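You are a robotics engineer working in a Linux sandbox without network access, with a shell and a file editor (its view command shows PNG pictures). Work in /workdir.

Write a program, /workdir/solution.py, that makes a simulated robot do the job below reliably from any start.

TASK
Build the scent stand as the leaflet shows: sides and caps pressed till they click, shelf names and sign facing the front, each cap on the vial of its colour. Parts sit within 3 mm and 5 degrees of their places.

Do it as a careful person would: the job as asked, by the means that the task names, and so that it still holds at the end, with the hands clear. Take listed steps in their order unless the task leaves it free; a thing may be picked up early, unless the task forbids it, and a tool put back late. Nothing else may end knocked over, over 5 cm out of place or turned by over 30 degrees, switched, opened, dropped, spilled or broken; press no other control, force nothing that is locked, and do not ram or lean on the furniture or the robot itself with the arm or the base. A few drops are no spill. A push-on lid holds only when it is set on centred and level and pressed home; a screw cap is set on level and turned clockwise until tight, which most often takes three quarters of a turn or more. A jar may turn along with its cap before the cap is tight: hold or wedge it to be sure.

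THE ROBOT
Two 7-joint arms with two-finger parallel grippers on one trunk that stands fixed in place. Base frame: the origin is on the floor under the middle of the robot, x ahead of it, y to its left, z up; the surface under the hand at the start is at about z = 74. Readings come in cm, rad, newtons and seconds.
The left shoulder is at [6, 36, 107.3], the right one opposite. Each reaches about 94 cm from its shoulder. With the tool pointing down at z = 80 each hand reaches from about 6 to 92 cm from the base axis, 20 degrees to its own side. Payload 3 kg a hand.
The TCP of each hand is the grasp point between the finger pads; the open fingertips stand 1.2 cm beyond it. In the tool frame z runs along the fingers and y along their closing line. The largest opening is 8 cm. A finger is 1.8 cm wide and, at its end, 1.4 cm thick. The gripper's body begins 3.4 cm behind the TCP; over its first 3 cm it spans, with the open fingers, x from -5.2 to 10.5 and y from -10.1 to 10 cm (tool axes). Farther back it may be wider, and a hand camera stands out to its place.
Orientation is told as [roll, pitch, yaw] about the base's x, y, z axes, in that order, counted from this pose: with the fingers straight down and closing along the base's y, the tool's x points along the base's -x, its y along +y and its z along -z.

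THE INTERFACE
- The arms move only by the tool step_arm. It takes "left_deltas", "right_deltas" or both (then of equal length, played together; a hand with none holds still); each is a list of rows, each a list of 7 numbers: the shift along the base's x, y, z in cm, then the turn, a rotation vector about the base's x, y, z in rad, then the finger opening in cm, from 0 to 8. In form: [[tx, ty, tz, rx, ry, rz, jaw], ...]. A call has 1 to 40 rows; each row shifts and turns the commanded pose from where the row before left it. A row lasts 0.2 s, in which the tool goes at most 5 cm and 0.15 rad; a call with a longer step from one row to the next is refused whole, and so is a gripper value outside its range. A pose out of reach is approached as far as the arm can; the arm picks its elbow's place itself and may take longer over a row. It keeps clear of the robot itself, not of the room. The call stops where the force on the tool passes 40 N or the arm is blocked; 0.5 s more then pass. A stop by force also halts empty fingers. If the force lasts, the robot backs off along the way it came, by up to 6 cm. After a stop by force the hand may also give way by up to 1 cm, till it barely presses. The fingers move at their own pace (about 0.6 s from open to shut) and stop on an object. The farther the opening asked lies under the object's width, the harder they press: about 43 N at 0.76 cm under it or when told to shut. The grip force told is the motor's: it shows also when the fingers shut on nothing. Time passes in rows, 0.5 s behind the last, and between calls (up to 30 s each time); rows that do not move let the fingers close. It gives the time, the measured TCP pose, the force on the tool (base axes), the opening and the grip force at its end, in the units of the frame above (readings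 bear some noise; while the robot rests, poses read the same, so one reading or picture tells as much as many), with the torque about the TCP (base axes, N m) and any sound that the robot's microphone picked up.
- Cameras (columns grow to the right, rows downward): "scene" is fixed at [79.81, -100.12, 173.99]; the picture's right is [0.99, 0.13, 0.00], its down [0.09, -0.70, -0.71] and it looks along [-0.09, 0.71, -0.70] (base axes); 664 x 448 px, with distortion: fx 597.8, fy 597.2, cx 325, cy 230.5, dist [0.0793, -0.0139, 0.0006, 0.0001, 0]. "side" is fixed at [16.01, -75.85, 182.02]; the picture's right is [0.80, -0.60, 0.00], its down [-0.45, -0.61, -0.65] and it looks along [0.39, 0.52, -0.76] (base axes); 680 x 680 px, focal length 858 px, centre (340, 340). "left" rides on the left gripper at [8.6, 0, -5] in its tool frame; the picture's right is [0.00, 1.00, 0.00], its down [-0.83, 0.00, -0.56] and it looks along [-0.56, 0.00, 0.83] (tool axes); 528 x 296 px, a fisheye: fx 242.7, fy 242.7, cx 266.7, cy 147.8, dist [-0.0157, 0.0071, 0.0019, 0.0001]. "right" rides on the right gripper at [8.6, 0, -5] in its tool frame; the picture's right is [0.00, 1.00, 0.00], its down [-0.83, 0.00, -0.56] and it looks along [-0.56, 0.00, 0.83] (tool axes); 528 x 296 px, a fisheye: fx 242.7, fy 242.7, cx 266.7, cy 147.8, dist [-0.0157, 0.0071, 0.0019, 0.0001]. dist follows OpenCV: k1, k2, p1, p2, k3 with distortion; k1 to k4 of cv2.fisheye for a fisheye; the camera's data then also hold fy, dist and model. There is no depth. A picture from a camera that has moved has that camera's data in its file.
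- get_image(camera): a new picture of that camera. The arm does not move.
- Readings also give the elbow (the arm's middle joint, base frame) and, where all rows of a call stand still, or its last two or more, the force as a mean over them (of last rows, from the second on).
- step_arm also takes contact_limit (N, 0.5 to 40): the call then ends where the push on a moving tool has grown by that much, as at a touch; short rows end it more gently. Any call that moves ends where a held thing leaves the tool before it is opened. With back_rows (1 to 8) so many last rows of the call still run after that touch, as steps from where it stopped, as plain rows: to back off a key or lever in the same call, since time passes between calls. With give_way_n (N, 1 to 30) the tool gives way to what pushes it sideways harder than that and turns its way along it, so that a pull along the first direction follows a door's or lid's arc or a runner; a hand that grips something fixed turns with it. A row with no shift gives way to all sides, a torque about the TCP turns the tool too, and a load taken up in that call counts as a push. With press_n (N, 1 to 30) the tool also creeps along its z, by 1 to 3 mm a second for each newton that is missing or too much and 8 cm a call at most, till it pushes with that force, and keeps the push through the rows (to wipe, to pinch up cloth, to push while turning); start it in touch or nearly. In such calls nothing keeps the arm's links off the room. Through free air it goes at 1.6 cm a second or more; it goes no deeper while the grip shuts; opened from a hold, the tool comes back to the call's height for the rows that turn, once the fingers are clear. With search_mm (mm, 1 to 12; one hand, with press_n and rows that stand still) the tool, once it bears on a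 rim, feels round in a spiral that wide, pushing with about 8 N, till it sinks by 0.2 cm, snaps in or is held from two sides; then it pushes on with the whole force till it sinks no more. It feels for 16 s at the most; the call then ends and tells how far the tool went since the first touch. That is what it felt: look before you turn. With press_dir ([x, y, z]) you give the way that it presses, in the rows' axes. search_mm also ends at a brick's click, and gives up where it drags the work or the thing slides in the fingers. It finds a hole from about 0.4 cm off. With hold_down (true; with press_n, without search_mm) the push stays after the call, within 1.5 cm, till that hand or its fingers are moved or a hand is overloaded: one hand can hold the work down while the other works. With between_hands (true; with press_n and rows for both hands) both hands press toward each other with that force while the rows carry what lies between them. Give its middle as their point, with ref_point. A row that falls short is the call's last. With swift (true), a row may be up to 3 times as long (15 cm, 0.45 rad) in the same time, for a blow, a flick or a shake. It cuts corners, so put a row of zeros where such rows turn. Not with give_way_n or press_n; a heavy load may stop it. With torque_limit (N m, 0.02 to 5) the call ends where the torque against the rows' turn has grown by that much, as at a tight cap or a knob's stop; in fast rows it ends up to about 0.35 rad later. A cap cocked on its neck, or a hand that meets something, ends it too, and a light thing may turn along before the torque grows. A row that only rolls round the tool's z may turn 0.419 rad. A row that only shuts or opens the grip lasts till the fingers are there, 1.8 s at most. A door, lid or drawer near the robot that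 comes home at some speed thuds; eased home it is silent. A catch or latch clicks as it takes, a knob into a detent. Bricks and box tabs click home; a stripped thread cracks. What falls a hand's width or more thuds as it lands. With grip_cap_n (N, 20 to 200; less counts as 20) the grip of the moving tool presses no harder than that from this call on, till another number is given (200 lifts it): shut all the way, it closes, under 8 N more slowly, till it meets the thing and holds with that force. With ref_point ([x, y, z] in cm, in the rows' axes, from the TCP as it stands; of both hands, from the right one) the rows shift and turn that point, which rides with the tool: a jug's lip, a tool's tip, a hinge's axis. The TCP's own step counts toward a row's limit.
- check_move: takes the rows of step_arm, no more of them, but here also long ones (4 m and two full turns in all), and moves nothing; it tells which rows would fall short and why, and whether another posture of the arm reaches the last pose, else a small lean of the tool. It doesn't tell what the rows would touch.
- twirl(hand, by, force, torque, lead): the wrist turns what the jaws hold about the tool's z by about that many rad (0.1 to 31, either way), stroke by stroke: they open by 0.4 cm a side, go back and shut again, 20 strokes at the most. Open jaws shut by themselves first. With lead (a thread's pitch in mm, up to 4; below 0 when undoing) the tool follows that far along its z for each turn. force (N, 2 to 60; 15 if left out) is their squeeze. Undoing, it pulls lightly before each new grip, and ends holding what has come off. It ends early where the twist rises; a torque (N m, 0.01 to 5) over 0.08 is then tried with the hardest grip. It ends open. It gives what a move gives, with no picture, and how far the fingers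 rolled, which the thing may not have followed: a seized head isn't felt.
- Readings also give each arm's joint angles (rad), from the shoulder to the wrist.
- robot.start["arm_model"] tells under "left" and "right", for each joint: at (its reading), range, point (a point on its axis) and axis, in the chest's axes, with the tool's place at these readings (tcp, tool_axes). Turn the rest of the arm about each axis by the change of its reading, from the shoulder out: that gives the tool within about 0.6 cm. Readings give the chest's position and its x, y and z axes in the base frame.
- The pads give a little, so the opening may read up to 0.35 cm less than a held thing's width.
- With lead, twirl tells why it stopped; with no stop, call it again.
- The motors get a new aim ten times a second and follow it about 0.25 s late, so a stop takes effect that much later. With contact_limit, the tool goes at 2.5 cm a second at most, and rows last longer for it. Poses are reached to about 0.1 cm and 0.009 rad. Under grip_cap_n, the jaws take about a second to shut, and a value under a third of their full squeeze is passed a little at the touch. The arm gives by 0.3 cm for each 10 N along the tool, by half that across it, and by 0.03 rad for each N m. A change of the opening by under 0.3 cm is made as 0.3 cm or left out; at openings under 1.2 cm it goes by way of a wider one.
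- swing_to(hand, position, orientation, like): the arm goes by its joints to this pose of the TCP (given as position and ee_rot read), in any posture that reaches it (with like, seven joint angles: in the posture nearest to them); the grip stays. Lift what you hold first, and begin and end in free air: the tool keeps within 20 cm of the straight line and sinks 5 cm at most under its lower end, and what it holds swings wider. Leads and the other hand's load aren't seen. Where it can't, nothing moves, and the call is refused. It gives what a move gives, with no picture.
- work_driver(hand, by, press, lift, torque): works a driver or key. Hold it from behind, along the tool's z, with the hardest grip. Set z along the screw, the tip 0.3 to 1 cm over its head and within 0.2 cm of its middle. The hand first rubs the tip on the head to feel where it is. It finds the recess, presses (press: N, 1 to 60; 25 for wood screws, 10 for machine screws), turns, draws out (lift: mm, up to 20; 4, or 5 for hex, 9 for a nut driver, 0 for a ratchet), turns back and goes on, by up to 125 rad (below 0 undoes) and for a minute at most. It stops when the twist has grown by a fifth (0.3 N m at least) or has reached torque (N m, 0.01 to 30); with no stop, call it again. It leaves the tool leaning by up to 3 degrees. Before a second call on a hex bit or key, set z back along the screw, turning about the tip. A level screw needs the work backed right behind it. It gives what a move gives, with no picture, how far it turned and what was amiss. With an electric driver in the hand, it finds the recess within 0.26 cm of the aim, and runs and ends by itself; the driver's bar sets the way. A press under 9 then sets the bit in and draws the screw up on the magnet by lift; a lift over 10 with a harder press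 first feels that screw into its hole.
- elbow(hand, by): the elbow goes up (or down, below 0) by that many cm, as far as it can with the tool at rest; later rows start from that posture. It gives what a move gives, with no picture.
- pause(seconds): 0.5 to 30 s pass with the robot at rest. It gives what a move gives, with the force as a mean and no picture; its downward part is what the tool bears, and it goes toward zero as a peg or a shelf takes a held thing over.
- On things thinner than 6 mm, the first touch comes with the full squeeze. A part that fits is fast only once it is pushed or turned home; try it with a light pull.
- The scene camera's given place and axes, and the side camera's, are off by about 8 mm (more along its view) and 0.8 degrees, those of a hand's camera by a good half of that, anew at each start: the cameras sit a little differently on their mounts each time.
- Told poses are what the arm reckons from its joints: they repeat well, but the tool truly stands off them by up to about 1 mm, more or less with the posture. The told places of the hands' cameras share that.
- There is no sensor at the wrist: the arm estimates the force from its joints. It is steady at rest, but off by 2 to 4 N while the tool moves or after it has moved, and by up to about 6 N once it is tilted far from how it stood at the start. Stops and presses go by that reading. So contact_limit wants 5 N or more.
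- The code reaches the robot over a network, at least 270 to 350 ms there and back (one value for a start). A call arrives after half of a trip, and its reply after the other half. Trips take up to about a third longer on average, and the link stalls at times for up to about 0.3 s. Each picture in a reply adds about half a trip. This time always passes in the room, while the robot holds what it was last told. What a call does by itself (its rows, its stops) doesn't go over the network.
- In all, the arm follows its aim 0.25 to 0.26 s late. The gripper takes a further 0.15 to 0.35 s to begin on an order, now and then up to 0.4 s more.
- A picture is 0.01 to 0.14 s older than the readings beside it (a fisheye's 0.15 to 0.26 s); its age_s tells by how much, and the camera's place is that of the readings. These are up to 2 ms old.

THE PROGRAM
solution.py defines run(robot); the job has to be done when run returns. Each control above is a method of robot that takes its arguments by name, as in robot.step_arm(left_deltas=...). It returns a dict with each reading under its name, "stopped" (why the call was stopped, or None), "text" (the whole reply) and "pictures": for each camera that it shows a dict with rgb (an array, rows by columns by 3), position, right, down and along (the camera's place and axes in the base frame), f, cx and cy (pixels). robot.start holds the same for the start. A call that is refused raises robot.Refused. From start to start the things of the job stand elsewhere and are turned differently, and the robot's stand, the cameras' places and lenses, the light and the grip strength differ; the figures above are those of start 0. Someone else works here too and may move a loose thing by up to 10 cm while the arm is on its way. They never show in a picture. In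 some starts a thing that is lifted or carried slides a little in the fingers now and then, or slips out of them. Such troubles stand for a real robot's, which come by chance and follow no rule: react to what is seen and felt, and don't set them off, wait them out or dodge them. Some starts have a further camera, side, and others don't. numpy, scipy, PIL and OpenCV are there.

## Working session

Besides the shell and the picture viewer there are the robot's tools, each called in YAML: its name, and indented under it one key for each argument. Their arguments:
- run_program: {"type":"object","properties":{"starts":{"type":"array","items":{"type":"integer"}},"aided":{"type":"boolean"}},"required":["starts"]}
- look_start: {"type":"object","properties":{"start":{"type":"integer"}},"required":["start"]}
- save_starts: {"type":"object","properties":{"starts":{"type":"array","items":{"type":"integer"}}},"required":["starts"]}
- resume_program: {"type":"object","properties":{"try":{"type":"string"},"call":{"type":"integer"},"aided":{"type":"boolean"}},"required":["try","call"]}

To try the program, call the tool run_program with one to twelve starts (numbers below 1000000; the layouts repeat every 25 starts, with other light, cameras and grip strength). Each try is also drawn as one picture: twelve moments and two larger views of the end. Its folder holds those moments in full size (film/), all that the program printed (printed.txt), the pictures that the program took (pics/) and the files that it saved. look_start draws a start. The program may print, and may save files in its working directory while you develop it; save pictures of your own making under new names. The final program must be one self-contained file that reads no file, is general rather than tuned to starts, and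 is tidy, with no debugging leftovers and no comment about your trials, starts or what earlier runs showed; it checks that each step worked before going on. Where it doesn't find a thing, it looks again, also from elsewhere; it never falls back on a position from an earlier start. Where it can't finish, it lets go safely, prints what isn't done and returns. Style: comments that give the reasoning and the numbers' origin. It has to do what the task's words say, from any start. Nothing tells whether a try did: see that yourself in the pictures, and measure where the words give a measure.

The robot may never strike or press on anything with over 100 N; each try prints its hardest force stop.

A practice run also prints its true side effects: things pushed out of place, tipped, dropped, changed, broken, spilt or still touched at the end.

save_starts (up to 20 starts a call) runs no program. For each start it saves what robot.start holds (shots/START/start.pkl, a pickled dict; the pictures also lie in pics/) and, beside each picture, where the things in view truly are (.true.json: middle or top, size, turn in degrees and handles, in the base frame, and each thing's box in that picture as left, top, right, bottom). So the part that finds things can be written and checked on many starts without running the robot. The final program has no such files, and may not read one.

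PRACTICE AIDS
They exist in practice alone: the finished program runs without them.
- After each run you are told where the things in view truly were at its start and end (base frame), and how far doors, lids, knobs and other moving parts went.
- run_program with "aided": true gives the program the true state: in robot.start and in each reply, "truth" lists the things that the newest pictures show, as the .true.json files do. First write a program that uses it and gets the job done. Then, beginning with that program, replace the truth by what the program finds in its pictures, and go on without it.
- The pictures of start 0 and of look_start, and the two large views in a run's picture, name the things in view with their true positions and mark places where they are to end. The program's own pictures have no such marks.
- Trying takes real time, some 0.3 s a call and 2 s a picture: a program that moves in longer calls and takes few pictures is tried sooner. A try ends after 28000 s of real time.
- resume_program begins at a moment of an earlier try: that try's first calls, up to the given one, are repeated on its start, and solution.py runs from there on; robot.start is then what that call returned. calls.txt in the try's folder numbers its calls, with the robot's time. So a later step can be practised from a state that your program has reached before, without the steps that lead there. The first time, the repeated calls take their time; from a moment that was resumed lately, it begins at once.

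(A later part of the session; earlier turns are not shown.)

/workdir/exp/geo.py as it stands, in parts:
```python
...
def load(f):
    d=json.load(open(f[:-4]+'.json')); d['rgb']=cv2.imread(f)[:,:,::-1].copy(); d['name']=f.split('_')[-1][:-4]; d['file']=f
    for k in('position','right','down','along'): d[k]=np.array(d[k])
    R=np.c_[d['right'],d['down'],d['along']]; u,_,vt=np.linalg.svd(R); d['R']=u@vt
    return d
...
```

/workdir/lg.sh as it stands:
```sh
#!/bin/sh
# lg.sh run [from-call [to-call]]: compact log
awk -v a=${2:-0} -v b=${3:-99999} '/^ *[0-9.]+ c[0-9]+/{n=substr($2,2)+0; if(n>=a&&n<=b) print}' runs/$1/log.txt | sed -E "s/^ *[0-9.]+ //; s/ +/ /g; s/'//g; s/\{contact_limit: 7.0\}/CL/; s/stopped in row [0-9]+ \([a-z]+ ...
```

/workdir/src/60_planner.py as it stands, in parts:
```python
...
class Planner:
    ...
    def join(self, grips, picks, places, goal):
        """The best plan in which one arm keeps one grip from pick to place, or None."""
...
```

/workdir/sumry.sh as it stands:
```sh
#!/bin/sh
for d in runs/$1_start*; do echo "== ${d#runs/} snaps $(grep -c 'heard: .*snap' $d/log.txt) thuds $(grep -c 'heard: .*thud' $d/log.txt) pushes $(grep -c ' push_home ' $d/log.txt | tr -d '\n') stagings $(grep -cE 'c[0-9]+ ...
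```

run_program:
  starts: [25,28,30,31,33,36,44,45,46,47,48,49]

```text
start 25: the program ran to its end; ended at 935 s after 402 calls; force stops 0; side effects: none; picture: runs/024_start25/film.png
truly, at the start (base frame, cm): stand board middle [69.0, -7.9, 74.9], turned -90.0 degrees; brown shelf middle [72.7, 15.9, 74.9], turned -6.0 degrees; orange vial middle [84.2, -35.1, 76.9], turned 39.0 degrees; blue vial middle [73.8, -29.5, 76.9], turned -98.0 degrees; pink shelf middle [84.4, -8.1, 74.9], turned -81.0 degrees; red vial middle [73.8, -41.8, 76.9], turned 14.0 degrees; purple vial middle [82.8, -45.2, 76.9], turned -31.0 degrees; cream shelf middle [72.7, 7.6, 74.9], turned -1.0 degrees; yellow vial middle [75.3, -35.4, 76.9], turned -23.0 degrees; green vial middle [85.4, -29.1, 76.9], turned 17.0 degrees; name board middle [77.7, -23.2, 76.1], turned 175.0 degrees; stepped side middle [64.4, 29.9, 82.5], turned -90.0 degrees; stepped side middle [64.4, 23.9, 82.5], turned -90.0 degrees; orange cap middle [49.9, -28.2, 74.9], turned -100.0 degrees; blue cap middle [68.6, -42.3, 74.9], turned -96.0 degrees; red cap middle [67.7, -29.6, 74.9], turned 60.0 degrees
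truly, at the end (base frame, cm): stand board middle [69.0, -7.9, 74.9], turned -90.0 degrees; brown shelf middle [62.9, -7.9, 78.5], turned -90.0 degrees; orange vial middle [63.0, -3.9, 81.3], turned -3.0 degrees; blue vial middle [63.0, -11.8, 81.3], turned -54.0 degrees; pink shelf middle [68.2, -7.9, 81.5], turned -90.0 degrees; red vial middle [68.3, -3.9, 84.3], turned 93.0 degrees; purple vial middle [68.3, -11.9, 84.3], turned -46.0 degrees; cream shelf middle [73.4, -7.8, 84.5], turned -90.0 degrees; yellow vial middle [73.5, -3.8, 87.3], turned -133.0 degrees; green vial middle [73.5, -11.8, 87.3], turned 42.0 degrees; name board middle [76.8, -7.9, 91.4], turned -90.0 degrees; stepped side middle [69.1, -16.4, 82.7], turned -90.0 degrees; stepped side middle [69.0, 0.6, 82.7], turned -89.0 degrees; orange cap middle [63.0, -3.9, 83.8], turned 127.0 degrees; blue cap middle [63.0, -11.8, 83.8], turned -130.0 degrees; red cap middle [68.3, -3.9, 86.8], turned -68.0 degrees

start 28: the program ran to its end; ended at 1359 s after 571 calls; force stops 0; side effects: none; picture: runs/024_start28/film.png
truly, at the start (base frame, cm): stand board middle [71.0, -3.0, 74.9], turned -90.0 degrees; brown shelf middle [65.3, 21.0, 74.9], turned 5.0 degrees; orange vial middle [85.9, -27.3, 76.9], turned 62.0 degrees; blue vial middle [74.2, -23.7, 76.9], turned -35.0 degrees; pink shelf middle [85.0, -2.3, 74.9], turned -89.0 degrees; red vial middle [73.2, -37.0, 76.9], turned 157.0 degrees; purple vial middle [81.1, -40.4, 76.9], turned 18.0 degrees; cream shelf middle [74.9, 12.9, 74.9], turned 0.0 degrees; yellow vial middle [82.3, -32.5, 76.9], turned 5.0 degrees; green vial middle [73.5, -30.4, 76.9], turned -14.0 degrees; name board middle [75.4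, -18.0, 76.1], turned 174.0 degrees; stepped side middle [73.7, 38.4, 82.5], turned -116.0 degrees; stepped side middle [71.1, 33.0, 82.5], turned -116.0 degrees; orange cap middle [53.3, -25.3, 74.9], turned -71.0 degrees; blue cap middle [62.3, -30.6, 74.9], turned -66.0 degrees; red cap middle [56.2, -14.2, 74.9], turned -109.0 degrees
truly, at the end (base frame, cm): stand board middle [71.0, -3.0, 74.9], turned -90.0 degrees; brown shelf middle [65.0, -3.1, 78.5], turned -90.0 degrees; orange vial middle [65.0, 0.9, 81.3], turned 48.0 degrees; blue vial middle [65.0, -7.1, 81.3], turned -98.0 degrees; pink shelf middle [70.2, -3.0, 81.5], turned -90.0 degrees; red vial middle [70.3, 1.1, 84.3], turned -132.0 degrees; purple vial middle [70.2, -6.9, 84.3], turned -66.0 degrees; cream shelf middle [75.4, -3.0, 84.5], turned -90.0 degrees; yellow vial middle [75.5, 1.1, 87.3], turned 72.0 degrees; green vial middle [75.5, -7.0, 87.3], turned -106.0 degrees; name board middle [78.9, -3.0, 91.4], turned -90.0 degrees; stepped side middle [71.0, -11.5, 82.7], turned -90.0 degrees; stepped side middle [71.0, 5.5, 82.7], turned -90.0 degrees; orange cap middle [65.0, 0.9, 83.8], turned -63.0 degrees; blue cap middle [65.0, -7.1, 83.8], turned 140.0 degrees; red cap middle [70.3, 1.1, 86.8], turned -99.0 degrees

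start 30: the program ran to its end; ended at 1400 s after 554 calls; force stops 1, the hardest at 40 N; side effects: none; picture: runs/024_start30/film.png
truly, at the start (base frame, cm): stand board middle [64.2, -6.6, 74.9], turned 177.0 degrees; brown shelf middle [74.2, 16.7, 74.9], turned -1.0 degrees; orange vial middle [85.7, -27.4, 76.9], turned 1.0 degrees; blue vial middle [73.4, -29.7, 76.9], turned 7.0 degrees; pink shelf middle [82.7, -9.4, 74.9], turned 106.0 degrees; red vial middle [68.7, -46.4, 76.9], turned 97.0 degrees; purple vial middle [75.8, -44.6, 76.9], turned -141.0 degrees; cream shelf middle [68.3, 7.6, 74.9], turned 0.0 degrees; yellow vial middle [78.5, -36.6, 76.9], turned 37.0 degrees; green vial middle [78.8, -31.0, 76.9], turned 11.0 degrees; name board middle [70.7, -24.7, 76.1], turned -179.0 degrees; stepped side middle [72.2, 32.3, 82.5], turned -97.0 degrees; stepped side middle [71.5, 26.3, 82.5], turned -97.0 degrees; orange cap middle [50.1, -25.7, 74.9], turned -107.0 degrees; blue cap middle [55.5, -31.0, 74.9], turned -72.0 degrees; red cap middle [66.1, -29.2, 74.9], turned -97.0 degrees
truly, at the end (base frame, cm): stand board middle [64.3, -6.5, 74.9], turned 177.0 degrees; brown shelf middle [64.7, -0.4, 78.5], turned 177.0 degrees; orange vial middle [68.7, -0.5, 81.3], turned -139.0 degrees; blue vial middle [60.8, -0.1, 81.3], turned -7.0 degrees; pink shelf middle [64.4, -5.6, 81.5], turned 177.0 degrees; red vial middle [68.5, -5.8, 84.3], turned 93.0 degrees; purple vial middle [60.5, -5.4, 84.3], turned -162.0 degrees; cream shelf middle [64.1, -10.8, 84.5], turned 177.0 degrees; yellow vial middle [68.0, -11.0, 87.3], turned -145.0 degrees; green vial middle [60.2, -10.6, 87.3], turned -172.0 degrees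; name board middle [64.0, -14.3, 91.4], turned 177.0 degrees; stepped side middle [55.8, -6.0, 82.7], turned 177.0 degrees; stepped side middle [72.8, -6.9, 82.7], turned 177.0 degrees; orange cap middle [68.7, -0.5, 83.8], turned -35.0 degrees; blue cap middle [60.8, -0.1, 83.8], turned 74.0 degrees; red cap middle [68.5, -5.8, 86.8], turned 6.0 degrees

start 31: the program ran to its end; ended at 998 s after 419 calls; force stops 0; side effects: none; picture: runs/024_start31/film.png
truly, at the start (base frame, cm): stand board middle [55.4, 7.6, 74.9], turned -13.0 degrees; brown shelf middle [61.9, 31.1, 74.9], turned -7.0 degrees; orange vial middle [72.9, -21.7, 76.9], turned -6.0 degrees; blue vial middle [61.5, -13.4, 76.9], turned 6.0 degrees; pink shelf middle [73.3, 8.1, 74.9], turned -85.0 degrees; red vial middle [68.1, -19.5, 76.9], turned -6.0 degrees; purple vial middle [82.8, -19.2, 76.9], turned 16.0 degrees; cream shelf middle [62.0, 23.3, 74.9], turned 0.0 degrees; yellow vial middle [62.8, -19.3, 76.9], turned -158.0 degrees; green vial middle [75.0, -15.4, 76.9], turned -30.0 degrees; name board middle [67.2, -8.5, 76.1], turned -176.0 degrees; stepped side middle [53.1, 48.2, 82.5], turned -85.0 degrees; stepped side middle [53.6, 42.2, 82.5], turned -85.0 degrees; orange cap middle [42.6, -11.7, 74.9], turned -31.0 degrees; blue cap middle [68.1, -13.5, 74.9], turned -109.0 degrees; red cap middle [51.4, -8.9, 74.9], turned -72.0 degrees
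truly, at the end (base frame, cm): stand board middle [55.4, 7.6, 74.9], turned -13.0 degrees; brown shelf middle [54.0, 1.7, 78.5], turned -13.0 degrees; orange vial middle [50.2, 2.6, 81.3], turned 136.0 degrees; blue vial middle [58.0, 0.7, 81.3], turned -136.0 degrees; pink shelf middle [55.3, 6.7, 81.5], turned -13.0 degrees; red vial middle [51.4, 7.6, 84.3], turned -54.0 degrees; purple vial middle [59.3, 5.8, 84.3], turned 86.0 degrees; cream shelf middle [56.5, 11.7, 84.5], turned -13.0 degrees; yellow vial middle [52.6, 12.6, 87.3], turned -91.0 degrees; green vial middle [60.4, 10.7, 87.3], turned -47.0 degrees; name board middle [57.3, 15.2, 91.4], turned -13.0 degrees; stepped side middle [63.7, 5.6, 82.7], turned -14.0 degrees; stepped side middle [47.1, 9.6, 82.7], turned -14.0 degrees; orange cap middle [50.2, 2.6, 83.8], turned -41.0 degrees; blue cap middle [58.0, 0.8, 83.8], turned -100.0 degrees; red cap middle [51.4, 7.6, 86.8], turned -75.0 degrees

start 33: the program ran to its end; ended at 1276 s after 557 calls; force stops 0; side effects: none; picture: runs/024_start33/film.png
truly, at the start (base frame, cm): stand board middle [69.3, -2.6, 74.9], turned -86.0 degrees; brown shelf middle [77.6, 20.0, 74.9], turned -2.0 degrees; orange vial middle [86.2, -25.9, 76.9], turned -148.0 degrees; blue vial middle [72.2, -24.6, 76.9], turned -1.0 degrees; pink shelf middle [85.2, -3.2, 74.9], turned -91.0 degrees; red vial middle [74.4, -41.1, 76.9], turned -35.0 degrees; purple vial middle [76.2, -35.4, 76.9], turned -20.0 degrees; cream shelf middle [72.0, 13.3, 74.9], turned 0.0 degrees; yellow vial middle [76.1, -30.3, 76.9], turned -3.0 degrees; green vial middle [80.0, -24.5, 76.9], turned -10.0 degrees; name board middle [73.7, -18.3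, 76.1], turned 172.0 degrees; stepped side middle [63.6, 38.3, 82.5], turned -73.0 degrees; stepped side middle [65.4, 32.6, 82.5], turned -73.0 degrees; orange cap middle [58.2, -30.2, 74.9], turned -101.0 degrees; blue cap middle [51.9, -30.6, 74.9], turned 18.0 degrees; red cap middle [54.5, -21.1, 74.9], turned -106.0 degrees
truly, at the end (base frame, cm): stand board middle [69.3, -2.6, 74.9], turned -86.0 degrees; brown shelf middle [63.2, -3.1, 78.5], turned -86.0 degrees; orange vial middle [62.9, 0.9, 81.3], turned 116.0 degrees; blue vial middle [63.4, -7.1, 81.3], turned -64.0 degrees; pink shelf middle [68.5, -2.7, 81.5], turned -86.0 degrees; red vial middle [68.3, 1.2, 84.3], turned 23.0 degrees; purple vial middle [68.9, -6.7, 84.3], turned 176.0 degrees; cream shelf middle [73.7, -2.2, 84.5], turned -85.0 degrees; yellow vial middle [73.4, 1.8, 87.3], turned 49.0 degrees; green vial middle [74.0, -6.2, 87.3], turned 103.0 degrees; name board middle [77.1, -2.1, 91.4], turned -86.0 degrees; stepped side middle [70.0, -11.1, 82.7], turned -86.0 degrees; stepped side middle [68.7, 5.9, 82.7], turned -86.0 degrees; orange cap middle [62.9, 0.9, 83.8], turned 62.0 degrees; blue cap middle [63.4, -7.1, 83.8], turned -162.0 degrees; red cap middle [68.3, 1.2, 86.8], turned -40.0 degrees

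start 36: the program ran to its end; ended at 936 s after 395 calls; force stops 0; side effects: none; picture: runs/024_start36/film.png
truly, at the start (base frame, cm): stand board middle [62.2, 2.3, 74.9], turned -90.0 degrees; brown shelf middle [61.5, 26.0, 74.9], turned 0.0 degrees; orange vial middle [67.1, -13.3, 76.9], turned -38.0 degrees; blue vial middle [64.6, -20.1, 76.9], turned 57.0 degrees; pink shelf middle [76.3, 2.0, 74.9], turned -90.0 degrees; red vial middle [73.4, -26.3, 76.9], turned -19.0 degrees; purple vial middle [70.8, -34.0, 76.9], turned -11.0 degrees; cream shelf middle [60.0, 18.4, 74.9], turned 5.0 degrees; yellow vial middle [64.0, -28.3, 76.9], turned -16.0 degrees; green vial middle [75.1, -20.4, 76.9], turned 1.0 degrees; name board middle [51.7, -14.2, 76.1], turned -176.0 degrees; stepped side middle [56.1, 40.8, 82.5], turned -59.0 degrees; stepped side middle [59.2, 35.6, 82.5], turned -59.0 degrees; orange cap middle [42.3, -23.9, 74.9], turned -160.0 degrees; blue cap middle [62.4, -33.2, 74.9], turned -98.0 degrees; red cap middle [47.2, -7.5, 74.9], turned 52.0 degrees
truly, at the end (base frame, cm): stand board middle [62.2, 2.3, 74.9], turned -91.0 degrees; brown shelf middle [56.1, 2.4, 78.5], turned -90.0 degrees; orange vial middle [56.2, 6.4, 81.3], turned -143.0 degrees; blue vial middle [56.1, -1.7, 81.3], turned 7.0 degrees; pink shelf middle [61.4, 2.3, 81.5], turned -91.0 degrees; red vial middle [61.4, 6.3, 84.3], turned 37.0 degrees; purple vial middle [61.3, -1.7, 84.3], turned -132.0 degrees; cream shelf middle [66.6, 2.2, 84.5], turned -91.0 degrees; yellow vial middle [66.7, 6.3, 87.3], turned 78.0 degrees; green vial middle [66.6, -1.8, 87.3], turned -75.0 degrees; name board middle [70.0, 2.2, 91.4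], turned -91.0 degrees; stepped side middle [62.1, -6.2, 82.7], turned -91.0 degrees; stepped side middle [62.3, 10.8, 82.7], turned -91.0 degrees; orange cap middle [56.2, 6.4, 83.8], turned 18.0 degrees; blue cap middle [56.1, -1.7, 83.8], turned -68.0 degrees; red cap middle [61.4, 6.3, 86.8], turned 32.0 degrees

start 44: the program ran to its end; ended at 1030 s after 419 calls; force stops 0; side effects: none; picture: runs/024_start44/film.png
truly, at the start (base frame, cm): stand board middle [66.6, -3.9, 74.9], turned -89.0 degrees; brown shelf middle [67.2, 21.8, 74.9], turned -1.0 degrees; orange vial middle [87.8, -22.2, 76.9], turned -7.0 degrees; blue vial middle [68.5, -24.0, 76.9], turned 0.0 degrees; pink shelf middle [82.9, -4.8, 74.9], turned -84.0 degrees; red vial middle [81.7, -30.7, 76.9], turned -77.0 degrees; purple vial middle [76.0, -40.6, 76.9], turned -14.0 degrees; cream shelf middle [63.1, 14.6, 74.9], turned -1.0 degrees; yellow vial middle [76.0, -31.3, 76.9], turned 131.0 degrees; green vial middle [75.9, -25.6, 76.9], turned -30.0 degrees; name board middle [70.9, -18.7, 76.1], turned -179.0 degrees; stepped side middle [75.3, 35.1, 82.5], turned -96.0 degrees; stepped side middle [74.6, 29.1, 82.5], turned -96.0 degrees; orange cap middle [51.3, -20.5, 74.9], turned -77.0 degrees; blue cap middle [69.7, -39.4, 74.9], turned -62.0 degrees; red cap middle [63.7, -23.9, 74.9], turned -128.0 degrees
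truly, at the end (base frame, cm): stand board middle [66.5, -3.8, 74.9], turned -89.0 degrees; brown shelf middle [60.5, -4.0, 78.5], turned -89.0 degrees; orange vial middle [60.5, -0.1, 81.3], turned -74.0 degrees; blue vial middle [60.6, -8.0, 81.3], turned -61.0 degrees; pink shelf middle [65.7, -3.8, 81.5], turned -89.0 degrees; red vial middle [65.7, 0.2, 84.3], turned -96.0 degrees; purple vial middle [65.8, -7.9, 84.3], turned -32.0 degrees; cream shelf middle [70.9, -3.8, 84.5], turned -89.0 degrees; yellow vial middle [70.9, 0.1, 87.3], turned 23.0 degrees; green vial middle [71.1, -7.8, 87.3], turned -144.0 degrees; name board middle [74.3, -3.8, 91.4], turned -89.0 degrees; stepped side middle [66.7, -12.3, 82.7], turned -89.0 degrees; stepped side middle [66.4, 4.7, 82.7], turned -89.0 degrees; orange cap middle [60.5, -0.1, 83.8], turned 40.0 degrees; blue cap middle [60.6, -8.0, 83.8], turned -93.0 degrees; red cap middle [65.7, 0.2, 86.8], turned 173.0 degrees

start 45: the program ran to its end; ended at 931 s after 407 calls; force stops 0; side effects: none; picture: runs/024_start45/film.png
truly, at the start (base frame, cm): stand board middle [57.2, 4.0, 74.9], turned -4.0 degrees; brown shelf middle [68.6, 27.5, 74.9], turned 0.0 degrees; orange vial middle [81.4, -25.5, 76.9], turned 31.0 degrees; blue vial middle [73.2, -19.9, 76.9], turned 18.0 degrees; pink shelf middle [86.0, 0.8, 74.9], turned -87.0 degrees; red vial middle [75.2, -31.0, 76.9], turned -18.0 degrees; purple vial middle [88.0, -29.9, 76.9], turned 3.0 degrees; cream shelf middle [77.7, 18.8, 74.9], turned 1.0 degrees; yellow vial middle [86.9, -19.0, 76.9], turned 8.0 degrees; green vial middle [79.1, -15.9, 76.9], turned -16.0 degrees; name board middle [69.6, -9.6, 76.1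], turned -177.0 degrees; stepped side middle [66.6, 42.7, 82.5], turned -102.0 degrees; stepped side middle [65.4, 36.8, 82.5], turned -102.0 degrees; orange cap middle [53.2, -16.2, 74.9], turned -106.0 degrees; blue cap middle [68.4, -35.5, 74.9], turned -63.0 degrees; red cap middle [67.7, -18.3, 74.9], turned -92.0 degrees
truly, at the end (base frame, cm): stand board middle [57.3, 4.0, 74.9], turned -4.0 degrees; brown shelf middle [56.9, -2.1, 78.5], turned -3.0 degrees; orange vial middle [52.9, -1.9, 81.3], turned -60.0 degrees; blue vial middle [61.0, -2.3, 81.3], turned 158.0 degrees; pink shelf middle [57.3, 3.1, 81.5], turned -4.0 degrees; red vial middle [53.3, 3.4, 84.3], turned 127.0 degrees; purple vial middle [61.3, 2.8, 84.3], turned 99.0 degrees; cream shelf middle [57.5, 8.3, 84.5], turned -3.0 degrees; yellow vial middle [53.6, 8.6, 87.3], turned 79.0 degrees; green vial middle [61.6, 8.0, 87.3], turned -24.0 degrees; name board middle [57.7, 11.8, 91.4], turned -3.0 degrees; stepped side middle [65.7, 3.5, 82.7], turned -4.0 degrees; stepped side middle [48.8, 4.5, 82.7], turned -3.0 degrees; orange cap middle [52.9, -1.9, 83.8], turned -137.0 degrees; blue cap middle [61.0, -2.3, 83.8], turned 83.0 degrees; red cap middle [53.3, 3.4, 86.8], turned -172.0 degrees

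start 46: the program ran to its end; ended at 942 s after 413 calls; force stops 1, the hardest at 40 N; side effects: none; picture: runs/024_start46/film.png
truly, at the start (base frame, cm): stand board middle [56.9, 6.8, 74.9], turned -8.0 degrees; brown shelf middle [75.7, 30.9, 74.9], turned -6.0 degrees; orange vial middle [81.0, -21.0, 76.9], turned -2.0 degrees; blue vial middle [80.8, -14.4, 76.9], turned 62.0 degrees; pink shelf middle [77.4, 4.3, 74.9], turned -103.0 degrees; red vial middle [69.0, -14.9, 76.9], turned -11.0 degrees; purple vial middle [69.6, -27.4, 76.9], turned -3.0 degrees; cream shelf middle [67.4, 22.4, 74.9], turned -4.0 degrees; yellow vial middle [74.4, -22.9, 76.9], turned 12.0 degrees; green vial middle [74.2, -14.2, 76.9], turned -9.0 degrees; name board middle [58.4, -6.7, 76.1], turned -179.0 degrees; stepped side middle [52.4, 46.7, 82.5], turned -62.0 degrees; stepped side middle [55.2, 41.4, 82.5], turned -62.0 degrees; orange cap middle [45.3, -13.5, 74.9], turned -89.0 degrees; blue cap middle [64.5, -28.0, 74.9], turned -106.0 degrees; red cap middle [63.8, -12.9, 74.9], turned -104.0 degrees
truly, at the end (base frame, cm): stand board middle [56.9, 6.8, 74.9], turned -8.0 degrees; brown shelf middle [56.2, 0.8, 78.5], turned -7.0 degrees; orange vial middle [52.2, 1.2, 81.3], turned 31.0 degrees; blue vial middle [60.2, 0.2, 81.3], turned 151.0 degrees; pink shelf middle [56.8, 5.9, 81.5], turned -7.0 degrees; red vial middle [52.9, 6.4, 84.3], turned 101.0 degrees; purple vial middle [60.9, 5.4, 84.3], turned -42.0 degrees; cream shelf middle [57.5, 11.0, 84.5], turned -7.0 degrees; yellow vial middle [53.6, 11.5, 87.3], turned -3.0 degrees; green vial middle [61.6, 10.5, 87.3], turned -11.0 degrees; name board middle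 [58.0, 14.5, 91.4], turned -7.0 degrees; stepped side middle [65.3, 5.7, 82.7], turned -7.0 degrees; stepped side middle [48.5, 7.9, 82.7], turned -7.0 degrees; orange cap middle [52.2, 1.2, 83.8], turned 117.0 degrees; blue cap middle [60.2, 0.2, 83.8], turned -159.0 degrees; red cap middle [52.9, 6.4, 86.8], turned -153.0 degrees

start 47: the program ran to its end; ended at 1022 s after 408 calls; force stops 0; side effects: none; picture: runs/024_start47/film.png
truly, at the start (base frame, cm): stand board middle [60.5, -8.5, 74.9], turned -92.0 degrees; brown shelf middle [55.8, 17.4, 74.9], turned 1.0 degrees; orange vial middle [74.3, -34.3, 76.9], turned -15.0 degrees; blue vial middle [66.7, -28.5, 76.9], turned -8.0 degrees; pink shelf middle [75.6, -8.8, 74.9], turned -96.0 degrees; red vial middle [62.8, -45.3, 76.9], turned -94.0 degrees; purple vial middle [75.1, -44.8, 76.9], turned -31.0 degrees; cream shelf middle [64.9, 9.0, 74.9], turned 0.0 degrees; yellow vial middle [67.3, -39.2, 76.9], turned -14.0 degrees; green vial middle [74.0, -28.0, 76.9], turned -107.0 degrees; name board middle [67.2, -22.6, 76.1], turned -180.0 degrees; stepped side middle [71.9, 32.0, 82.5], turned -92.0 degrees; stepped side middle [71.8, 26.0, 82.5], turned -92.0 degrees; orange cap middle [40.3, -28.3, 74.9], turned -78.0 degrees; blue cap middle [51.2, -34.7, 74.9], turned -110.0 degrees; red cap middle [43.3, -15.6, 74.9], turned -121.0 degrees
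truly, at the end (base frame, cm): stand board middle [60.4, -8.6, 74.9], turned -91.0 degrees; brown shelf middle [54.4, -8.4, 78.5], turned -92.0 degrees; orange vial middle [54.6, -4.4, 81.3], turned -55.0 degrees; blue vial middle [54.3, -12.4, 81.3], turned -65.0 degrees; pink shelf middle [59.5, -8.5, 81.5], turned -92.0 degrees; red vial middle [59.6, -4.5, 84.3], turned -20.0 degrees; purple vial middle [59.4, -12.6, 84.3], turned 34.0 degrees; cream shelf middle [64.8, -8.7, 84.5], turned -91.0 degrees; yellow vial middle [64.9, -4.8, 87.3], turned -122.0 degrees; green vial middle [64.6, -12.8, 87.3], turned -73.0 degrees; name board middle [68.2, -8.8, 91.4], turned -91.0 degrees; stepped side middle [60.2, -17.1, 82.7], turned -91.0 degrees; stepped side middle [60.7, -0.1, 82.7], turned -92.0 degrees; orange cap middle [54.6, -4.4, 83.8], turned 9.0 degrees; blue cap middle [54.3, -12.4, 83.8], turned 73.0 degrees; red cap middle [59.6, -4.5, 86.8], turned 68.0 degrees

start 48: the program ran to its end; ended at 1161 s after 482 calls; force stops 0; side effects: none; picture: runs/024_start48/film.png
truly, at the start (base frame, cm): stand board middle [63.6, -3.1, 74.9], turned -85.0 degrees; brown shelf middle [76.0, 23.4, 74.9], turned 4.0 degrees; orange vial middle [75.5, -29.3, 76.9], turned -100.0 degrees; blue vial middle [66.8, -22.1, 76.9], turned 5.0 degrees; pink shelf middle [81.3, -3.0, 74.9], turned -90.0 degrees; red vial middle [67.0, -39.4, 76.9], turned 10.0 degrees; purple vial middle [85.5, -30.7, 76.9], turned -1.0 degrees; cream shelf middle [65.2, 14.7, 74.9], turned 5.0 degrees; yellow vial middle [68.4, -30.8, 76.9], turned 9.0 degrees; green vial middle [81.1, -21.6, 76.9], turned -2.0 degrees; name board middle [65.1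, -17.7, 76.1], turned -178.0 degrees; stepped side middle [62.2, 39.1, 82.5], turned -60.0 degrees; stepped side middle [65.2, 33.9, 82.5], turned -60.0 degrees; orange cap middle [49.2, -31.3, 74.9], turned -83.0 degrees; blue cap middle [50.3, -26.6, 74.9], turned -97.0 degrees; red cap middle [48.9, -17.5, 74.9], turned -62.0 degrees
truly, at the end (base frame, cm): stand board middle [63.6, -2.8, 74.9], turned -87.0 degrees; brown shelf middle [57.6, -3.2, 78.5], turned -87.0 degrees; orange vial middle [57.4, 0.9, 81.3], turned -42.0 degrees; blue vial middle [57.8, -7.3, 81.3], turned -63.0 degrees; pink shelf middle [62.8, -2.9, 81.5], turned -87.0 degrees; red vial middle [62.7, 1.1, 84.3], turned 78.0 degrees; purple vial middle [63.1, -6.9, 84.3], turned -28.0 degrees; cream shelf middle [68.0, -2.6, 84.5], turned -87.0 degrees; yellow vial middle [67.9, 1.5, 87.3], turned -79.0 degrees; green vial middle [68.3, -6.6, 87.3], turned -5.0 degrees; name board middle [71.4, -2.5, 91.4], turned -87.0 degrees; stepped side middle [64.0, -11.3, 82.7], turned -87.0 degrees; stepped side middle [63.2, 5.7, 82.7], turned -87.0 degrees; orange cap middle [57.4, 0.9, 83.8], turned 13.0 degrees; blue cap middle [57.8, -7.3, 83.8], turned -7.0 degrees; red cap middle [62.7, 1.1, 86.8], turned 111.0 degrees

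start 49: the program ran to its end; ended at 1176 s after 496 calls; force stops 0; side effects: none; picture: runs/024_start49/film.png
truly, at the start (base frame, cm): stand board middle [62.2, 6.9, 74.9], turned -82.0 degrees; brown shelf middle [67.3, 31.9, 74.9], turned -3.0 degrees; orange vial middle [80.7, -21.2, 76.9], turned -18.0 degrees; blue vial middle [68.5, -14.6, 76.9], turned 8.0 degrees; pink shelf middle [81.2, 0.6, 74.9], turned -94.0 degrees; red vial middle [68.6, -30.7, 76.9], turned -34.0 degrees; purple vial middle [78.7, -27.2, 76.9], turned 32.0 degrees; cream shelf middle [67.0, 23.3, 74.9], turned 0.0 degrees; yellow vial middle [72.6, -20.5, 76.9], turned -8.0 degrees; green vial middle [73.9, -15.0, 76.9], turned -12.0 degrees; name board middle [64.4, -9.0, 76.1], turned 176.0 degrees; stepped side middle [67.9, 46.9, 82.5], turned -112.0 degrees; stepped side middle [65.7, 41.3, 82.5], turned -112.0 degrees; orange cap middle [44.1, -16.2, 74.9], turned -113.0 degrees; blue cap middle [49.5, -18.7, 74.9], turned -59.0 degrees; red cap middle [62.7, -14.1, 74.9], turned -84.0 degrees
truly, at the end (base frame, cm): stand board middle [62.2, 6.9, 74.9], turned -82.0 degrees; brown shelf middle [56.2, 6.0, 78.5], turned -82.0 degrees; orange vial middle [55.7, 10.0, 81.3], turned 109.0 degrees; blue vial middle [56.8, 2.0, 81.3], turned -128.0 degrees; pink shelf middle [61.4, 6.8, 81.5], turned -82.0 degrees; red vial middle [60.8, 10.8, 84.3], turned 173.0 degrees; purple vial middle [62.0, 2.9, 84.3], turned 89.0 degrees; cream shelf middle [66.5, 7.5, 84.5], turned -82.0 degrees; yellow vial middle [66.0, 11.5, 87.3], turned -136.0 degrees; green vial middle [67.2, 3.5, 87.3], turned -113.0 degrees; name board middle [70.0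, 8.0, 91.4], turned -82.0 degrees; stepped side middle [63.4, -1.5, 82.7], turned -82.0 degrees; stepped side middle [61.0, 15.3, 82.7], turned -82.0 degrees; orange cap middle [55.7, 10.0, 83.8], turned -123.0 degrees; blue cap middle [56.8, 2.0, 83.8], turned 109.0 degrees; red cap middle [60.8, 10.8, 86.8], turned -139.0 degrees
```

```bash
cd /workdir; rm -rf exp/src_024; cp -r src exp/src_024; W=125 ./sumry.sh 024; cat runs/024_*/printed.txt | head; python -m exp.t_fore runs/024_start*
```

```text
== 024_start25 snaps 8 thuds 0 pushes 0 stagings 3 handovers 0 real 1146 s mounted 18
== 024_start28 snaps 8 thuds 0 pushes 0 stagings 6 handovers 1 real 1437 s mounted 18
 c177 !! take the sign has slid in the fingers
 c205 !! insert the right arm fell short
 c235 !! insert the sign slipped out of the fingers
 c260 !! insert the right arm fell short
 c355 !! insert the purple vial slipped out of the fingers
== 024_start30 snaps 8 thuds 0 pushes 1 stagings 5 handovers 3 real 1523 s mounted 18
 c161 !! take the cream shelf slipped out of the fingers
 c214 !! take the right arm fell short
 c405 !! insert the purple cap did not go in
 c437 !! hand_over the purple cap slipped out of the fingers
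 c476 l {'contact_limit': 7.0} [39.95 -10.06 75.29] F [-0.6 1.6 -0.3] open 2.62 stopped in row 4 (left hand): F passed its li
== 024_start31 snaps 8 thuds 0 pushes 2 stagings 1 handovers 0 real 1168 s mounted 18
 c189 !! take the blue vial is not where it was
 c218 !! insert the blue vial does not sit in its place
== 024_start33 snaps 8 thuds 0 pushes 0 stagings 9 handovers 0 real 1401 s mounted 18
 c196 !! insert the orange vial slipped out of the fingers
 c249 !! clear_around no hand can get at the orange vial
 c490 !! insert the right arm fell short
 c491 REFUSED swing_to the robot refused a move (it found no way there; nothing moved)
== 024_start36 snaps 8 thuds 0 pushes 1 stagings 2 handovers 0 real 1112 s mounted 18
== 024_start44 snaps 8 thuds 0 pushes 0 stagings 2 handovers 0 real 1178 s mounted 18
 c145 !! take the fingers missed the cream shelf
== 024_start45 snaps 8 thuds 0 pushes 2 stagings 1 handovers 0 real 1142 s mounted 18
 c191 !! take the blue vial is not where it was
== 024_start46 snaps 8 thuds 0 pushes 2 stagings 2 handovers 0 real 1162 s mounted 18
 c47 l {'contact_limit': 7.0} [32.53 7.52 76.41] F [2.5 -0.9 -1.1] open 1.79 stopped in row 4 (left hand): F passed its limit
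== 024_start47 snaps 8 thuds 0 pushes 1 stagings 1 handovers 0 real 1179 s mounted 18
 c42 !! take the right arm stopped in row 6 (right hand): the force on the tool changed by as much as was asked; the commande
== 024_start48 snaps 8 thuds 0 pushes 1 stagings 3 handovers 0 real 1310 s mounted 18
 c169 !! insert the cream shelf slipped out of the fingers
 c214 !! take the sign slipped out of the fingers
 c384 !! take the red cap slipped out of the fingers
== 024_start49 snaps 8 thuds 0 pushes 2 stagings 4 handovers 1 real 1298 s mounted 18
 c215 !! insert the orange vial slipped out of the fingers
 c435 !! take the fingers missed the yellow cap
024_start25 274r 1.3/0.3 sign; 275r 1.3/0.4 sign; 276r 2.3/1.6 sign
024_start28 
024_start30 214r 1.1/-0.7 sign; 215r 1.3/-0.6 sign; 230r 0.8/0.8 sign; 231r 0.8/0.8 sign; 260r 1.5/1.6 sign; 261r 1.6/1.6 sign; 375r 2.2/1.7 sign; 376r 2.2/1.8 sign; 377r 2.3/1.9 sign
024_start31 142l 2.6/1.4 left side; 143l 2.6/1.4 left side
024_start33 190r 1.1/-0.3 sign; 191r 1.1/-0.3 sign; 192r 2.2/0.1 sign
024_start36 264r 3.0/2.4 sign
024_start44 237r 3.6/1.9 sign; 238r 3.5/1.9 sign; 239r 3.9/1.9 sign
024_start45 142l 4.0/2.1 right side; 143l 4.0/2.1 right side
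024_start46 124l 0.8/1.2 right side; 125l 0.8/1.0 right side
024_start47 140r 2.4/1.5 left side; 141r 2.4/1.6 left side; 192r 1.9/0.5 sign; 193r 1.8/0.5 sign; 194r 2.7/0.8 sign; 272r 1.2/1.2 sign; 273r 1.2/1.2 sign
024_start48 329r 1.6/1.6 sign; 330r 1.7/1.7 sign; 331r 2.3/2.3 sign
024_start49 
```

View /workdir/runs/024_start30/film.png

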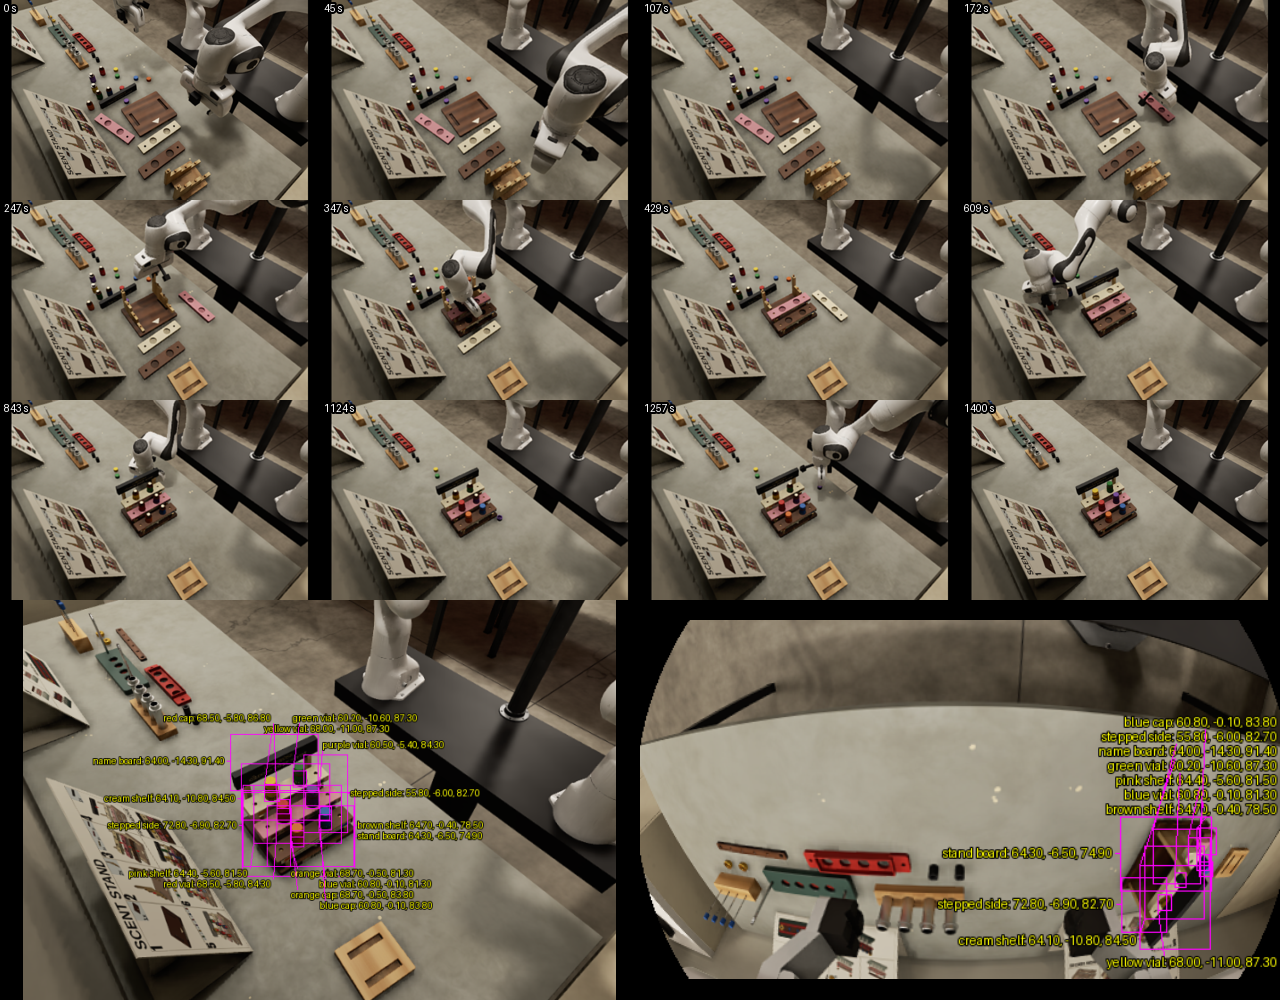

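```bash
cd /workdir && W=230 ./lg.sh 024_start28 194 210; echo; W=230 ./lg.sh 024_start28 252 264; echo; W=230 ./lg.sh 024_start33 482 496; echo; W=230 ./lg.sh 024_start30 208 216
```

```text
c194 r {hand: right, by: np.float64(32.654540266247814)} [39.87 -1.95 83.60] F [.7 -.4 -.8] open 3.08 
c195 fit 195 sign [-.02 0 .03] [0 0 0] s.83/.83 n96
c197 r CL [39.84 -1.89 77.62] F [.1 .4 1.1] open 3.08 
c198 r [39.86 -1.89 77.64] F [0 .4 .9] open 1.79 
c200 held 200 sign [0 0 0] [0 0 0] s1.00
c200 insert right 1.00 h90 l-25 > h-90 l-25 grip[3.0 0 3.6][79 -3 89]
c202 r {hand: right, by: np.float64(32.654540266247814)} [78.55 -6.28 97.08] F [-.8 -.2 -1.8] open 1.79 
c203 held 203 sign [0 0 0] [0 0 0] s1.00
c203 fit 203 board+ [.05 .07 0] [-.1 0 0] s.89/.84 n405
c204 r [78.58 -6.23 97.07] F [-.3 -1.4 -2.4] open 1.79 Q[2.86 -1.08 -2.12 1.18 -.49 1.07 2.07] right hand out of reach, approached as far as the arm can: row 1 (row 1: joint 1, 7 at its end (1 is at the shoulder); short by .4 cm a
c205 r [78.59 -6.26 97.13] F [-.1 -1.2 -2.2] open 1.79 
c205 !! insert the right arm fell short
c205 recover
c206 r relax [78.61 -6.27 97.18] F [.2 -1.6 -2.6] open 1.79 
c208 r relax [28.00 -58.02 111.97] F [-.2 .2 -1.7] open 1.79 
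c209 l relax [28.03 58.05 111.95] F [1.0 -.7 -.8] open 7.96 
c209 review 

c252 r {hand: right, by: np.float64(32.654540266247814)} [50.00 -.16 83.71] F [0 -1.0 -.1] open 3.1 
c253 fit 253 sign [-.03 .07 .08] [0 0 -.1] s.93/.93 n92
c255 r CL [50.03 -.03 77.68] F [1.0 -.3 1.4] open 3.1 
c256 r [50.04 -.04 77.68] F [1.0 -.2 1.4] open 1.79 
c258 held 258 sign [0 0 0] [0 0 0] s1.00
c258 insert right .83 h90 l-25 > h-90 l-25 grip[0 .0 3.6][79 -3 89]
c259 r [77.26 -2.80 97.12] F [-.2 -2.0 -3.6] open 1.79 Q[2.86 -1.19 -1.94 1.16 -.76 1.15 2.07] right hand out of reach, approached as far as the arm can: row 26 (row 26: joint 1, 7 at its end (1 is at the shoulder); short by .6 cm
c260 r [77.25 -2.78 97.08] F [.1 -1.9 -2.9] open 1.79 
c260 !! insert the right arm fell short
c260 recover
c261 r relax [77.25 -2.77 97.14] F [.4 -1.9 -3.1] open 1.79 
c263 r relax [27.99 -57.94 112.00] F [.8 .6 -1.5] open 1.79 
c264 l relax [27.97 58.06 111.97] F [.9 -.4 .4] open 7.96 
c264 review 

c482 r CL [56.95 -37.82 75.62] F [.1 -1.1 .6] open 3.99 
c483 r [57.00 -37.81 75.64] F [.2 -1.9 .4] open 2.59 
c485 held 485 yellow cap [0 0 0] [0 0 0] s.85
c485 insert right 1.00 h136 l15 > h5 l15 grip[-.2 0 1.7][73 2 89]
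c486 r [72.81 1.07 98.18] F [-.1 -.7 .8] open 2.59 Q[2.86 -1.36 -1.58 1.35 -1.57 1.47 .95] right hand out of reach, approached as far as the arm can: row 20 (row 20: joint 1 at its end (1 is at the shoulder); short by .8 cm and .0
c487 r {hand: right, by: np.float64(32.65888087488608)} [72.82 1.06 98.18] F [-.2 -1.2 -.1] open 2.59 
c488 held 488 yellow cap [0 0 0] [0 0 0] s.87
c488 fit 488 board+ [-.02 .02 -.04] [0 .1 .1] s.83/.72 n683
c488 fit 488 yellow vial [-.04 -.03 0] [0 0 .0] s.76/.76 n33
c489 r [72.83 1.13 98.15] F [-.4 -1.6 .6] open 2.59 Q[2.86 -1.35 -1.59 1.34 -1.56 1.46 .95] right hand out of reach, approached as far as the arm can: row 1 (row 1: joint 1 at its end (1 is at the shoulder); short by .5 cm and .01
c490 r [72.81 1.14 98.28] F [-.2 -1.5 0] open 2.59 
c490 !! insert the right arm fell short
c490 recover
c491 REFUSED swing_to the robot refused a move (it found no way there; nothing moved)
c492 r [72.92 .96 99.01] F [.2 -1.0 .1] open 2.59 Q[2.85 -1.35 -1.58 1.34 -1.56 1.46 .95] right hand out of reach, approached as far as the arm can: row 2 (row 2: joint 1 at its end (1 is at the shoulder); short by 1.7 cm and 0 ra
c493 r relax [27.95 -58.03 112.06] F [-.4 -1.1 -.2] open 2.59 
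c494 l relax [28.04 58.03 112.02] F [-.9 1.6 -1.9] open 3.99 
c494 review 

c208 r relax [60.84 -14.17 93.25] F [-.8 .1 1.1] open 3.05 
c210 fit 210 board+ [-.04 .07 .01] [.1 0 0] s.92/.87 n449
c210 fit 210 sign [-.09 .04 -.05] [0 -.2 0] s1.00/1.00 n84
c210 take orange vial right .29 h-10 l30 > h-150 l30 grip[-.2 0 3.9][40 0 74]
c212 r {hand: right, by: np.float64(32.66242030223725)} [85.51 -27.41 96.15] F [-2.6 -.4 -.6] open 4.27 
c213 fit 213 orange vial [-.11 -.02 -.01] [0 .0 0] s.60/.34 n15
c214 !! take the right arm fell short
c214 recover
c215 r relax [85.63 -27.41 84.94] F [0 -.1 -.2] open 4.27 
```

```bash
cd /workdir && cat > exp/t_j.py <<'E'
import pickle,sys
D=pickle.load(open(f'/workdir/runs/{sys.argv[1]}/looks.pkl','rb'))
for n,side,p,r,q,e in D['joints']:
    if int(sys.argv[2])<=n<=int(sys.argv[3]): print(n,side[0],p,r,'Q',[round(x,2) for x in q],'E',[round(x) for x in e])
E
python exp/t_j.py 024_start28 199 206; echo; python exp/t_j.py 024_start28 256 261; echo; python exp/t_j.py 024_start33 486 493; echo; python exp/t_j.py 024_start30 208 215
```

```text
199 r [39.87, -1.93, 80.15] [-0.004, 0.442, 1.574] Q [2.84, -1.21, -1.85, 2.1, -1.32, 1.6, 0.11] E [37, -38, 116]
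201 r [78.5, -6.21, 97.13] [0.011, 0.434, -1.543] Q [2.86, -1.07, -2.13, 1.18, -0.49, 1.08, 2.06] E [37, -38, 118]
202 r [78.55, -6.28, 97.08] [0.011, 0.433, -1.552] Q [2.86, -1.07, -2.13, 1.19, -0.5, 1.07, 2.08] E [37, -38, 119]
204 r [78.58, -6.23, 97.07] [0.009, 0.442, -1.554] Q [2.86, -1.08, -2.12, 1.18, -0.49, 1.07, 2.07] E [37, -38, 118]
205 r [78.59, -6.26, 97.13] [0.009, 0.442, -1.554] Q [2.85, -1.08, -2.12, 1.18, -0.49, 1.07, 2.07] E [37, -38, 119]
206 r [78.61, -6.27, 97.18] [0.009, 0.442, -1.554] Q [2.85, -1.08, -2.12, 1.18, -0.49, 1.07, 2.07] E [37, -38, 119]

256 r [50.04, -0.04, 77.68] [-0.003, 0.435, 1.566] Q [2.85, -1.73, -1.62, 1.78, -1.77, 1.99, -0.08] E [38, -37, 102]
257 r [50.05, -0.07, 80.22] [-0.003, 0.435, 1.566] Q [2.85, -1.7, -1.59, 1.79, -1.73, 2.02, -0.07] E [38, -37, 103]
259 r [77.26, -2.8, 97.12] [0.075, 0.389, -1.383] Q [2.86, -1.19, -1.94, 1.16, -0.76, 1.15, 2.07] E [37, -37, 116]
260 r [77.25, -2.78, 97.08] [0.075, 0.389, -1.391] Q [2.85, -1.19, -1.94, 1.16, -0.76, 1.15, 2.08] E [37, -37, 116]
261 r [77.25, -2.77, 97.14] [0.075, 0.389, -1.391] Q [2.85, -1.19, -1.94, 1.16, -0.76, 1.15, 2.08] E [37, -37, 116]

486 r [72.81, 1.07, 98.18] [-0.007, -0.251, 0.126] Q [2.86, -1.36, -1.58, 1.35, -1.57, 1.47, 0.95] E [38, -37, 114]
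487 r [72.82, 1.06, 98.18] [-0.005, -0.251, 0.126] Q [2.86, -1.33, -1.61, 1.35, -1.54, 1.44, 0.95] E [38, -37, 114]
489 r [72.83, 1.13, 98.15] [-0.007, -0.251, 0.125] Q [2.86, -1.35, -1.59, 1.34, -1.56, 1.46, 0.95] E [38, -37, 114]
490 r [72.81, 1.14, 98.28] [-0.007, -0.251, 0.125] Q [2.86, -1.35, -1.58, 1.34, -1.56, 1.46, 0.95] E [38, -37, 114]
492 r [72.92, 0.96, 99.01] [-0.002, -0.257, 0.119] Q [2.85, -1.35, -1.58, 1.34, -1.56, 1.46, 0.95] E [38, -37, 114]
493 r [27.95, -58.03, 112.06] [-0.003, 0.002, -0.004] Q [-0.7, -0.8, -0.07, 2.65, -0.05, 1.3, -0.73] E [-7, -25, 135]

208 r [60.84, -14.17, 93.25] [-0.007, 0.013, 3.085] Q [0.83, 0.33, -0.47, 2.06, 0.21, 0.78, -2.85] E [20, -26, 135]
209 r [60.8, -14.19, 99.29] [-0.007, 0.013, 3.085] Q [0.84, 0.23, -0.48, 2.02, 0.13, 0.91, -2.8] E [18, -28, 137]
211 r [85.5, -27.43, 96.12] [0.002, -0.525, -0.171] Q [0.78, 0.94, -0.87, 1.46, 0.83, 0.58, -0.11] E [31, -20, 122]
212 r [85.51, -27.41, 96.15] [-0.002, -0.525, -0.167] Q [0.39, 0.72, -0.33, 1.51, 0.09, 0.43, 0.29] E [32, -28, 126]
214 r [85.62, -27.41, 84.8] [0.005, -0.536, -0.173] Q [0.35, 0.93, -0.29, 1.48, 0.12, 0.26, 0.3] E [35, -28, 120]
215 r [85.63, -27.41, 84.94] [0.005, -0.534, -0.171] Q [0.35, 0.92, -0.29, 1.48, 0.11, 0.26, 0.3] E [35, -28, 120]
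```

```bash
cd /workdir && cat > exp/t_flip.py <<'E'
import pickle,sys,numpy as np
from collections import Counter
C=Counter(); ex=[]
for run in sys.argv[1:]:
    D=pickle.load(open(f'{run}/looks.pkl','rb')); last={}
    for n,side,p,r,q,e in D['joints']:
        s=1 if side=='left' else -1; fl=abs(q[0])>1.75 and q[1]<0 or abs(q[2])>2 ; work=p[2]<92
        C['all',work,fl]+=1
        if side in last:
            p0,q0,f0=last[side]; d=np.linalg.norm(np.subtract(p,p0))
            if d>10 and not f0:
                park=abs(p0[1])>57 and p0[0]<29; C['from',side[0],'park' if park else 'neg' if q0[1]<0 else 'pos',fl]+=1
                if fl and not park: ex.append('%s c%d%s %s q%s > %s q%s'%(run[-2:],n,side[0],np.round(p0).astype(int),np.round(q0[:3],1),np.round(p).astype(int),np.round(q[:3],1)))
        last[side]=p,q,fl
for k in sorted(C,key=str): print(k,C[k])
print('\n'.join(ex[::max(1,len(ex)//25)]))
E
python exp/t_flip.py runs/024_start*
```

```text
('all', False, False) 953
('all', False, True) 52
('all', True, False) 2862
('all', True, True) 232
('from', 'l', 'neg', False) 12
('from', 'l', 'park', False) 118
('from', 'l', 'park', True) 3
('from', 'l', 'pos', False) 301
('from', 'l', 'pos', True) 3
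('from', 'r', 'neg', False) 12
('from', 'r', 'park', False) 106
('from', 'r', 'park', True) 11
('from', 'r', 'pos', False) 434
('from', 'r', 'pos', True) 7
28 c37l [70  2 87] q[-0.3  1.   0.9] > [ 28  58 112] q[-2.6  1.4  2.3]
28 c381r [ 50  -2 114] q[-1.3  0.7  1.9] > [ 49 -30 120] q[-2.   1.   2.1]
28 c397r [ 47 -14 101] q[-0.9  0.7  1.7] > [ 28 -58 112] q[-2.5  1.5  2.3]
33 c30r [71 -4 88] q[-0.2  1.   0.9] > [ 28 -58 112] q[-2.6  1.4  2.3]
33 c37l [67  2 87] q[-0.3  0.9  0.9] > [ 28  58 112] q[-2.6  1.4  2.3]
45 c30r [59  5 88] q[-0.2  1.2  1.2] > [ 28 -58 112] q[-2.6  1.4  2.3]
46 c30r [56  6 88] q[-0.3  1.   1.1] > [ 28 -58 112] q[-2.6  1.4  2.3]
47 c30r [62 -7 88] q[-0.5  1.   1.2] > [ 28 -58 112] q[-2.7  1.4  2.3]
47 c37l [59 -8 88] q[-0.2  1.   1.1] > [ 28  58 112] q[-2.6  1.4  2.3]
48 c30r [62 -4 88] q[-0.5  1.   1.2] > [ 28 -58 112] q[-2.6  1.4  2.3]
```

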